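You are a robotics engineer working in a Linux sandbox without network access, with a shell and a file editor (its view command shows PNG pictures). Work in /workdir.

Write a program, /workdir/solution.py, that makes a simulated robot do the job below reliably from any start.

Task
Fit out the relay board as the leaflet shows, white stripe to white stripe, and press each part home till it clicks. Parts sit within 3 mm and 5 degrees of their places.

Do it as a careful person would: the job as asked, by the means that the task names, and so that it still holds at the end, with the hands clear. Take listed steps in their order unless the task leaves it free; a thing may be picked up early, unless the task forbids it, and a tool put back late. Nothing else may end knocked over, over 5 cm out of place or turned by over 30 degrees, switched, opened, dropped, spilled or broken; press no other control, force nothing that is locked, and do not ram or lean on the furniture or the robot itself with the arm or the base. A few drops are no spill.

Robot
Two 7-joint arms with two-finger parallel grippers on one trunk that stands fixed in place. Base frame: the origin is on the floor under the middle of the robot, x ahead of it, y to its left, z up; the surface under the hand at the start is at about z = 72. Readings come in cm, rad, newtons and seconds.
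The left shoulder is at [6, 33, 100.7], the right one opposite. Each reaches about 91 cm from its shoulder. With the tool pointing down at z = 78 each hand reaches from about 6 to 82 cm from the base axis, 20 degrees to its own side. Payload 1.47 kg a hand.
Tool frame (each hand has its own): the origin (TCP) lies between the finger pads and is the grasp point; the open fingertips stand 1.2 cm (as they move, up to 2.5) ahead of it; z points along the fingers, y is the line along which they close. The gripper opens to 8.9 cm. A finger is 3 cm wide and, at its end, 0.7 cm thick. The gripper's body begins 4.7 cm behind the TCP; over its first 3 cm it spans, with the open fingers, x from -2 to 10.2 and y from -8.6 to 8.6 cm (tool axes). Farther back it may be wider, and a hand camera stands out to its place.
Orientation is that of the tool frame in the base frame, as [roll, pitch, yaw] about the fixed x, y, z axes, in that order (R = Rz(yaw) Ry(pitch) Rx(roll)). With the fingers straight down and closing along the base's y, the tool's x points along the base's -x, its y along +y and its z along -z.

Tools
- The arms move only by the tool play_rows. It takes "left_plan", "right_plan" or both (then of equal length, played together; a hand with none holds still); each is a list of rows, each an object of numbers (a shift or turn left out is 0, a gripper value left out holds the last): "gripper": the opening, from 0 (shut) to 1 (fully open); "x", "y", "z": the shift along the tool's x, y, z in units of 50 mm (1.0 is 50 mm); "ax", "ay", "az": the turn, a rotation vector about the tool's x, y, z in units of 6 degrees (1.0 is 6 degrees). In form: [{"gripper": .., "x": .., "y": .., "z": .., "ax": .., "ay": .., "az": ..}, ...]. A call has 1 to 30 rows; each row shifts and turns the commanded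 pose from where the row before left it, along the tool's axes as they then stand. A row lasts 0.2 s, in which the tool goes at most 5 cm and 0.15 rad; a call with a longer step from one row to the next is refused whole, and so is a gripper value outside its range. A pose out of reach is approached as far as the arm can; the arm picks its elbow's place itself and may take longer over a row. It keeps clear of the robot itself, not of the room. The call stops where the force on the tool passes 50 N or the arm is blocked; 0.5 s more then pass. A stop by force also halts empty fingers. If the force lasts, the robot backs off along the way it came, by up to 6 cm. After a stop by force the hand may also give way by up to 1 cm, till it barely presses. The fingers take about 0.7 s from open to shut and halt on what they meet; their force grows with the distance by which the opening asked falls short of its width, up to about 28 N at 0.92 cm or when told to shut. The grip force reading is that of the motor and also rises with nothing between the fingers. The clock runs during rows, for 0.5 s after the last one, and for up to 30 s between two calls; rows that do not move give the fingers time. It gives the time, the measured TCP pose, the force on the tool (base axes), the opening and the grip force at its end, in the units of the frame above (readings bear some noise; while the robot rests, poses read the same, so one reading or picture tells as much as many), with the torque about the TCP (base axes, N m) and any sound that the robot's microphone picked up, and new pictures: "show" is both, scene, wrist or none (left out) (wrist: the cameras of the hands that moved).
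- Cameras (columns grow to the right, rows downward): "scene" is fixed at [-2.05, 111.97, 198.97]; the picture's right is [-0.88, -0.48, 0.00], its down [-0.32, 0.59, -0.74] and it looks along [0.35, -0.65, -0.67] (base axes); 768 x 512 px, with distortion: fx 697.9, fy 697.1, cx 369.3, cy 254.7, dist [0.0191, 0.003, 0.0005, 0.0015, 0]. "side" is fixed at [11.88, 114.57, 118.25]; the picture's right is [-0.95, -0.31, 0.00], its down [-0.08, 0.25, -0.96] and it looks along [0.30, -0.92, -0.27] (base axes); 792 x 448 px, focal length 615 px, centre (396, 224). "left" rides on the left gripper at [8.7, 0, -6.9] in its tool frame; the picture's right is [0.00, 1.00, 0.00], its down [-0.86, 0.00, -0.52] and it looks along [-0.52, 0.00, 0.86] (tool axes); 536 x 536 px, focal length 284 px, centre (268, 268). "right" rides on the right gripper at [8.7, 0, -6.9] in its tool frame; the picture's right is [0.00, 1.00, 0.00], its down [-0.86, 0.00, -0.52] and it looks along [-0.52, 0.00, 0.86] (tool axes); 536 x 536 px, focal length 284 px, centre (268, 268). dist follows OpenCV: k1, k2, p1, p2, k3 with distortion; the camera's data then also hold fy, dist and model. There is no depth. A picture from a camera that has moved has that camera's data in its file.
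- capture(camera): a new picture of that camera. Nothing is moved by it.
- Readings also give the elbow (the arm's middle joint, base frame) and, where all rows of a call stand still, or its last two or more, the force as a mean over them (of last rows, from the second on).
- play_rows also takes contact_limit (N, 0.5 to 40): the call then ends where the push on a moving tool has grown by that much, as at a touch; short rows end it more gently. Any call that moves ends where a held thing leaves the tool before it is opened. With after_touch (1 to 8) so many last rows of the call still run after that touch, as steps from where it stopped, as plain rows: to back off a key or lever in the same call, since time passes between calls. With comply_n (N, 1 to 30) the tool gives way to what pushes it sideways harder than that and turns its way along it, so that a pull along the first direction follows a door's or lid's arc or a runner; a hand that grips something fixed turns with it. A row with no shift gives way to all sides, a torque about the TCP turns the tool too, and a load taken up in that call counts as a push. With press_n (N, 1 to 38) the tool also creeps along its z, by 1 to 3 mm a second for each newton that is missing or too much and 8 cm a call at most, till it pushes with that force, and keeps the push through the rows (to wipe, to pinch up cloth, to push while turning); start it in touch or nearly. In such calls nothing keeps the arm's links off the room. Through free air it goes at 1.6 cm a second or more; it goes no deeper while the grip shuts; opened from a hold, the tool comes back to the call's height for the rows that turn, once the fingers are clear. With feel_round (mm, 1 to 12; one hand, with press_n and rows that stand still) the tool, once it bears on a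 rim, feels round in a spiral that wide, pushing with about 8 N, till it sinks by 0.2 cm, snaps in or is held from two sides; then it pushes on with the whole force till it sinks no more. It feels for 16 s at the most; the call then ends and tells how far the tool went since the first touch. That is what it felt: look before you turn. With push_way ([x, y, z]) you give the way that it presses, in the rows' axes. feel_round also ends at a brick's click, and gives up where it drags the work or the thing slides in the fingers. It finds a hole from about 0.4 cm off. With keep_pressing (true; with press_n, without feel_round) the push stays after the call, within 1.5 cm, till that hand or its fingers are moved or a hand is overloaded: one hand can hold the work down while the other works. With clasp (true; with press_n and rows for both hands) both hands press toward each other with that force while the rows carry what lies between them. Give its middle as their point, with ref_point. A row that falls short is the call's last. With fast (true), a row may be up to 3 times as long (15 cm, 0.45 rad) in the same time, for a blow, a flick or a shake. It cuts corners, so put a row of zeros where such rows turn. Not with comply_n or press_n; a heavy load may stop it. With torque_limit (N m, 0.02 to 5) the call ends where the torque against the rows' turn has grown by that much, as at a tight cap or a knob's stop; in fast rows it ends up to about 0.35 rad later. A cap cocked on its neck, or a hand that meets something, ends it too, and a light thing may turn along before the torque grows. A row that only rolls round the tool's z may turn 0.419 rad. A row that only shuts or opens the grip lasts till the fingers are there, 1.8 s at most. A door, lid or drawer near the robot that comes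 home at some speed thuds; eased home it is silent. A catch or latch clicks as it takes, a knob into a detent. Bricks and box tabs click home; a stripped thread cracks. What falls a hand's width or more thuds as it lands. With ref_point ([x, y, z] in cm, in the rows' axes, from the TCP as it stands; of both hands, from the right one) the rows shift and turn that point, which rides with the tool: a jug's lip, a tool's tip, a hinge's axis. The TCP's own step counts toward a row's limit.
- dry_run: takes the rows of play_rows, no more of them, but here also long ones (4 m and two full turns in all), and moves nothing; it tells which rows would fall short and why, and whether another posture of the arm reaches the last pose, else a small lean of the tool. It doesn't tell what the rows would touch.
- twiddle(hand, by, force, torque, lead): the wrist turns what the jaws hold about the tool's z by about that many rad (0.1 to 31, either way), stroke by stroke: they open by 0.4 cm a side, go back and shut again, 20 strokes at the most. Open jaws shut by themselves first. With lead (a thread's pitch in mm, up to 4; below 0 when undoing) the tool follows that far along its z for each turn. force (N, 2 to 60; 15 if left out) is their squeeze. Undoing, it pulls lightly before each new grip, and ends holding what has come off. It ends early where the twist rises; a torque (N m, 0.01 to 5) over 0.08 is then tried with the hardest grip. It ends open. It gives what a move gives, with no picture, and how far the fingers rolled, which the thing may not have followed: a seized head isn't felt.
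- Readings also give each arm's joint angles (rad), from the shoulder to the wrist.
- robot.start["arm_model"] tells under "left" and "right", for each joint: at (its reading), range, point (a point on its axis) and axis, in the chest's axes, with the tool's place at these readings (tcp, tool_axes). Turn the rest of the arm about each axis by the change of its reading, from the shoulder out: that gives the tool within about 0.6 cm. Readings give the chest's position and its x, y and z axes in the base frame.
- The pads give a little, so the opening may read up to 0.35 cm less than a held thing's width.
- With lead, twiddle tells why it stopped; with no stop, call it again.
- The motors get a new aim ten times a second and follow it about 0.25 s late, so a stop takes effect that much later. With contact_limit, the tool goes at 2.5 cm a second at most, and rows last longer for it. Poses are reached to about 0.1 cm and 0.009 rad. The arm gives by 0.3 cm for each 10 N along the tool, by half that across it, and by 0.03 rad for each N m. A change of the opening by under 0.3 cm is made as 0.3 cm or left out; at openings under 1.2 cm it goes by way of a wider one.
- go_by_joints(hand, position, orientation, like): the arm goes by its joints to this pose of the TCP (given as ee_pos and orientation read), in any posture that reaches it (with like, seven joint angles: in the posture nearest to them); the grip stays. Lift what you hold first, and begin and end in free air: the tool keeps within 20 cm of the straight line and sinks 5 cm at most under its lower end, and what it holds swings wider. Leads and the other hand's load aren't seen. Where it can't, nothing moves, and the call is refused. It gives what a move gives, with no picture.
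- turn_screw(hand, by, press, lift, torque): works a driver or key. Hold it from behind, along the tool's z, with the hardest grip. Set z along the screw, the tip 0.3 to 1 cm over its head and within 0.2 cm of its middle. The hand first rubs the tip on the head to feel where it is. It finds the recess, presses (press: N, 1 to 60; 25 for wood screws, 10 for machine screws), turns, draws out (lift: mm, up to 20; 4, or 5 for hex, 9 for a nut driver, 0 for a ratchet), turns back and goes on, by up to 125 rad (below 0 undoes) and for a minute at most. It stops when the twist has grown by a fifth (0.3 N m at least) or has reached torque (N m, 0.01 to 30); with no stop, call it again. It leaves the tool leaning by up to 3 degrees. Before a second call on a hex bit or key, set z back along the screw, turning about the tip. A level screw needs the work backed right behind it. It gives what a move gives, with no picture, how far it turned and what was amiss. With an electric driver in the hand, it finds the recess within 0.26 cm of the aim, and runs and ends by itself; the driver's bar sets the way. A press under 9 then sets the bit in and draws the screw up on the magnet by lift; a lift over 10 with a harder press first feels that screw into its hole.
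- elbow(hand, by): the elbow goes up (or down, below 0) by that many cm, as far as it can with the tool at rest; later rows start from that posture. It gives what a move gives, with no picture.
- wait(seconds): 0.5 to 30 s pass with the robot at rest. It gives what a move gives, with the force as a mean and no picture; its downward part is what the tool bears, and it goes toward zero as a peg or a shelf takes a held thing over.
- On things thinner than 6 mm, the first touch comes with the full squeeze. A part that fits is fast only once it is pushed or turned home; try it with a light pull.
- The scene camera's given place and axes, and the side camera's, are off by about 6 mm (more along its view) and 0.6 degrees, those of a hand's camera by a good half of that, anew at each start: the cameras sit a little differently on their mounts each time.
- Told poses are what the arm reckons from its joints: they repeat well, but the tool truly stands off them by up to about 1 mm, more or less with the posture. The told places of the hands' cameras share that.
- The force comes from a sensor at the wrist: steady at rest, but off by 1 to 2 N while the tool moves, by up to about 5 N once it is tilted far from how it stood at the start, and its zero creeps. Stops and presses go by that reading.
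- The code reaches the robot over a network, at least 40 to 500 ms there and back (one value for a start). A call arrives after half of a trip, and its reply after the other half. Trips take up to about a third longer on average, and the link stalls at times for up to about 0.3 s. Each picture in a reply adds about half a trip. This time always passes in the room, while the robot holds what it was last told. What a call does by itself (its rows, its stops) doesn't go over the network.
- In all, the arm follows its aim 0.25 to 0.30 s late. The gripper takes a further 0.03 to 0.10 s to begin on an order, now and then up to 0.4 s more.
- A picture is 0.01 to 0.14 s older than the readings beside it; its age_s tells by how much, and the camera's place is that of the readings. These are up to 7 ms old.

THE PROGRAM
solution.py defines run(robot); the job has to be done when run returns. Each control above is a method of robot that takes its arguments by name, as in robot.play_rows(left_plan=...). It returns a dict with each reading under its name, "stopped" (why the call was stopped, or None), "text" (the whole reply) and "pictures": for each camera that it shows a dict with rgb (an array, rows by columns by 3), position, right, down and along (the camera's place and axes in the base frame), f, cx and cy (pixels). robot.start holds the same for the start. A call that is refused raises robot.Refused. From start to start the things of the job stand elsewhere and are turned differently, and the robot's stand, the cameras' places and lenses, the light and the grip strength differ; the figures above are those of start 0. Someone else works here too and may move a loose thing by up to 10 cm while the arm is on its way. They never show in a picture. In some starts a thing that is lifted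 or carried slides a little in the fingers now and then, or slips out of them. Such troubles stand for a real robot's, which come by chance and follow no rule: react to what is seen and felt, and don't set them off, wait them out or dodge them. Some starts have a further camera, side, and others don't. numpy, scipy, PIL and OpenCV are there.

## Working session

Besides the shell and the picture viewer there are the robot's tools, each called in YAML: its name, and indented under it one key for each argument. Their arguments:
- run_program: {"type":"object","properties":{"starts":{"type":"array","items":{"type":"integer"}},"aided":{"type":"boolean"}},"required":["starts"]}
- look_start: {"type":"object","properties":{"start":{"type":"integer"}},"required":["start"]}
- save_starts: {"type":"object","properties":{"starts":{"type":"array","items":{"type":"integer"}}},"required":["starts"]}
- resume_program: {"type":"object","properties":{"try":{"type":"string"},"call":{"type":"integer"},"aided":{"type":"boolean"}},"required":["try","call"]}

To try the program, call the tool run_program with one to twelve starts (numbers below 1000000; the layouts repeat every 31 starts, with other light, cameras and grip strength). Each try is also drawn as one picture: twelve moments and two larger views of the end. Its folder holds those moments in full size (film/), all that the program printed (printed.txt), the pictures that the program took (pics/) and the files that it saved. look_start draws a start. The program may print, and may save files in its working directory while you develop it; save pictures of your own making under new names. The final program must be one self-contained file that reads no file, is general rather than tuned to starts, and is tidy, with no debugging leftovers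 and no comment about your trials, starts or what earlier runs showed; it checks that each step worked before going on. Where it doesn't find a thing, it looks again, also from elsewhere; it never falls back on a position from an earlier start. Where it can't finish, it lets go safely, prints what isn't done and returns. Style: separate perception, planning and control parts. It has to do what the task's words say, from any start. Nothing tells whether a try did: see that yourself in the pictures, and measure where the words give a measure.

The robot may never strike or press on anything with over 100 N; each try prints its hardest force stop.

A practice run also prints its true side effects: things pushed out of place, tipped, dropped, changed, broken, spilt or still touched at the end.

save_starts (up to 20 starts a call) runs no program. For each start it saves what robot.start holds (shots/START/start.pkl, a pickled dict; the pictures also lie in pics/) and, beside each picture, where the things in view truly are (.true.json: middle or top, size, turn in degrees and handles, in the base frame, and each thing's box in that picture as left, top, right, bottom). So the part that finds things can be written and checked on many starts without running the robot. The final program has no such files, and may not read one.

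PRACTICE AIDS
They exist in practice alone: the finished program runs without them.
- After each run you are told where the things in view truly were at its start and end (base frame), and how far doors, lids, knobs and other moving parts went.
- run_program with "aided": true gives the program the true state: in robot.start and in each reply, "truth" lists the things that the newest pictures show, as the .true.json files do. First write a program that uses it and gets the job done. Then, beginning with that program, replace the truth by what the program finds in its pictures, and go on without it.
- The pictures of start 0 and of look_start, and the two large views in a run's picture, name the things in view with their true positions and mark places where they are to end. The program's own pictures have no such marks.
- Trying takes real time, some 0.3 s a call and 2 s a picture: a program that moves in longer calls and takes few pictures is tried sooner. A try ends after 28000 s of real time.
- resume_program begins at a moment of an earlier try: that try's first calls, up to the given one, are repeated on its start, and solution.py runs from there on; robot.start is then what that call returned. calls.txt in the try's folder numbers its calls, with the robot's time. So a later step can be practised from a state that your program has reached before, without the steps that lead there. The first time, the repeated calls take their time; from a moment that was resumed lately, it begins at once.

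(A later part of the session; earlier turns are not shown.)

View /workdir/dev/ends.png

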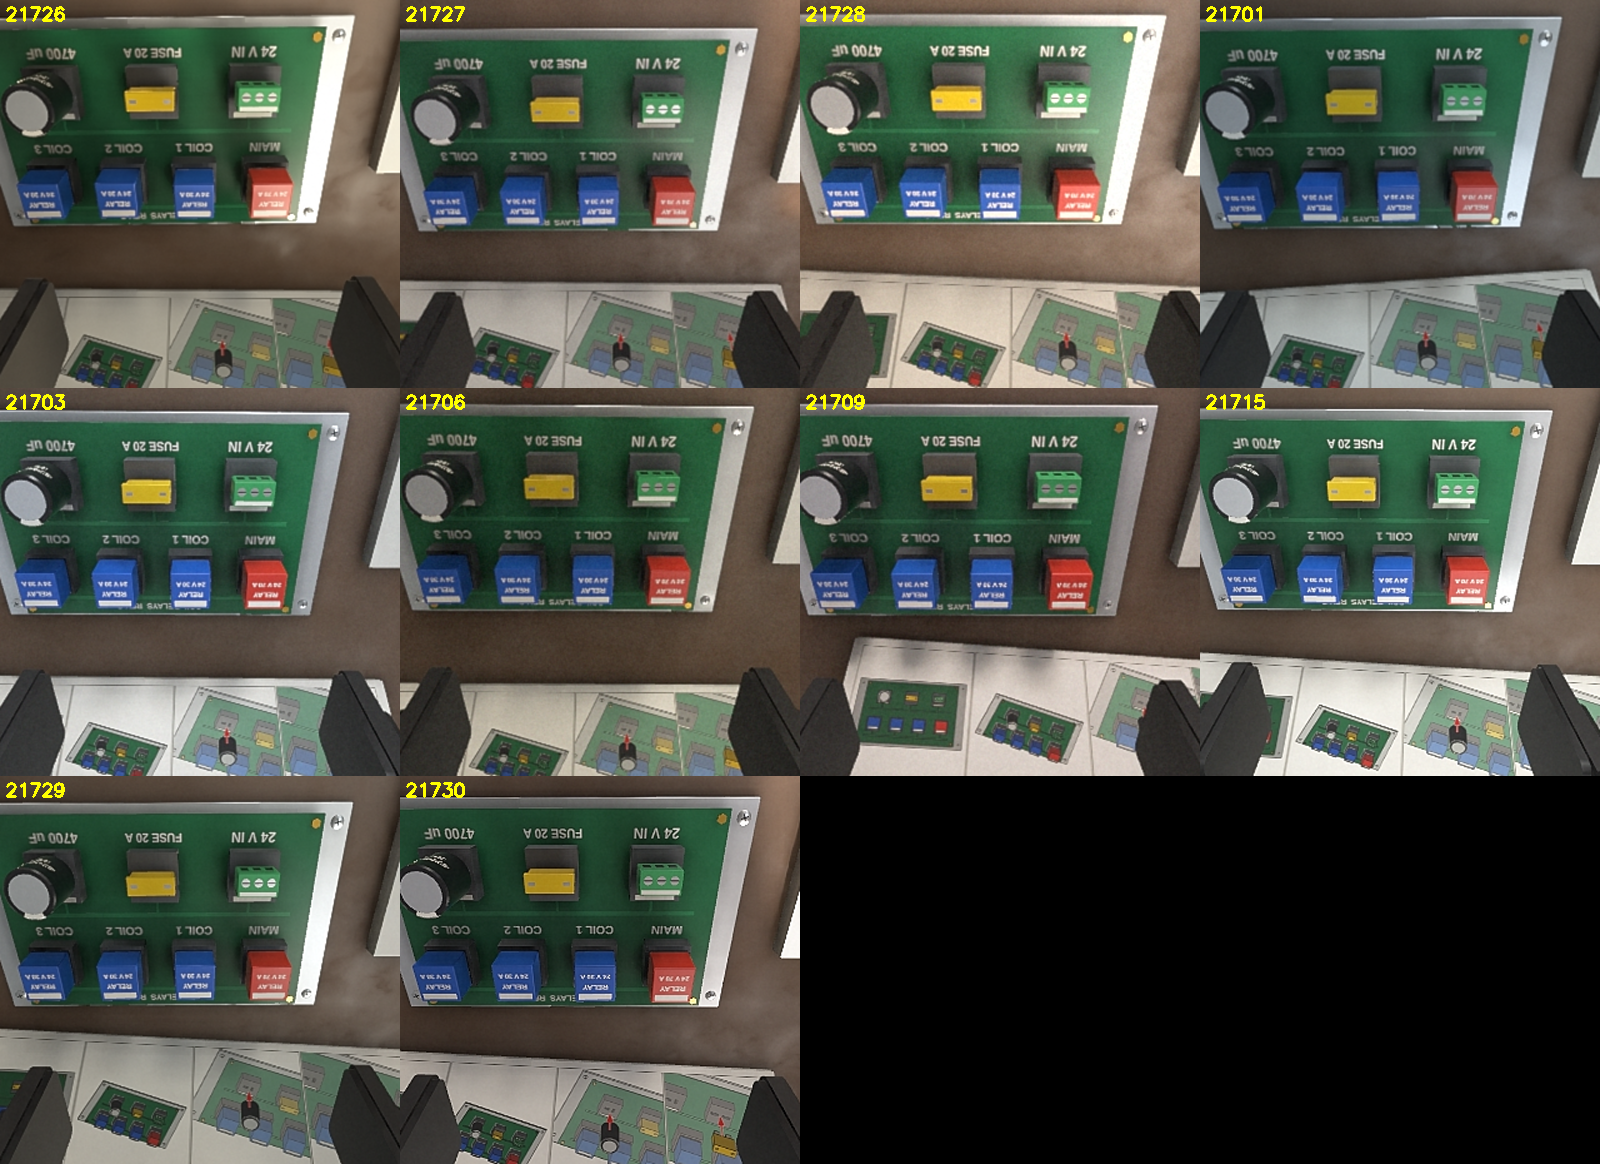

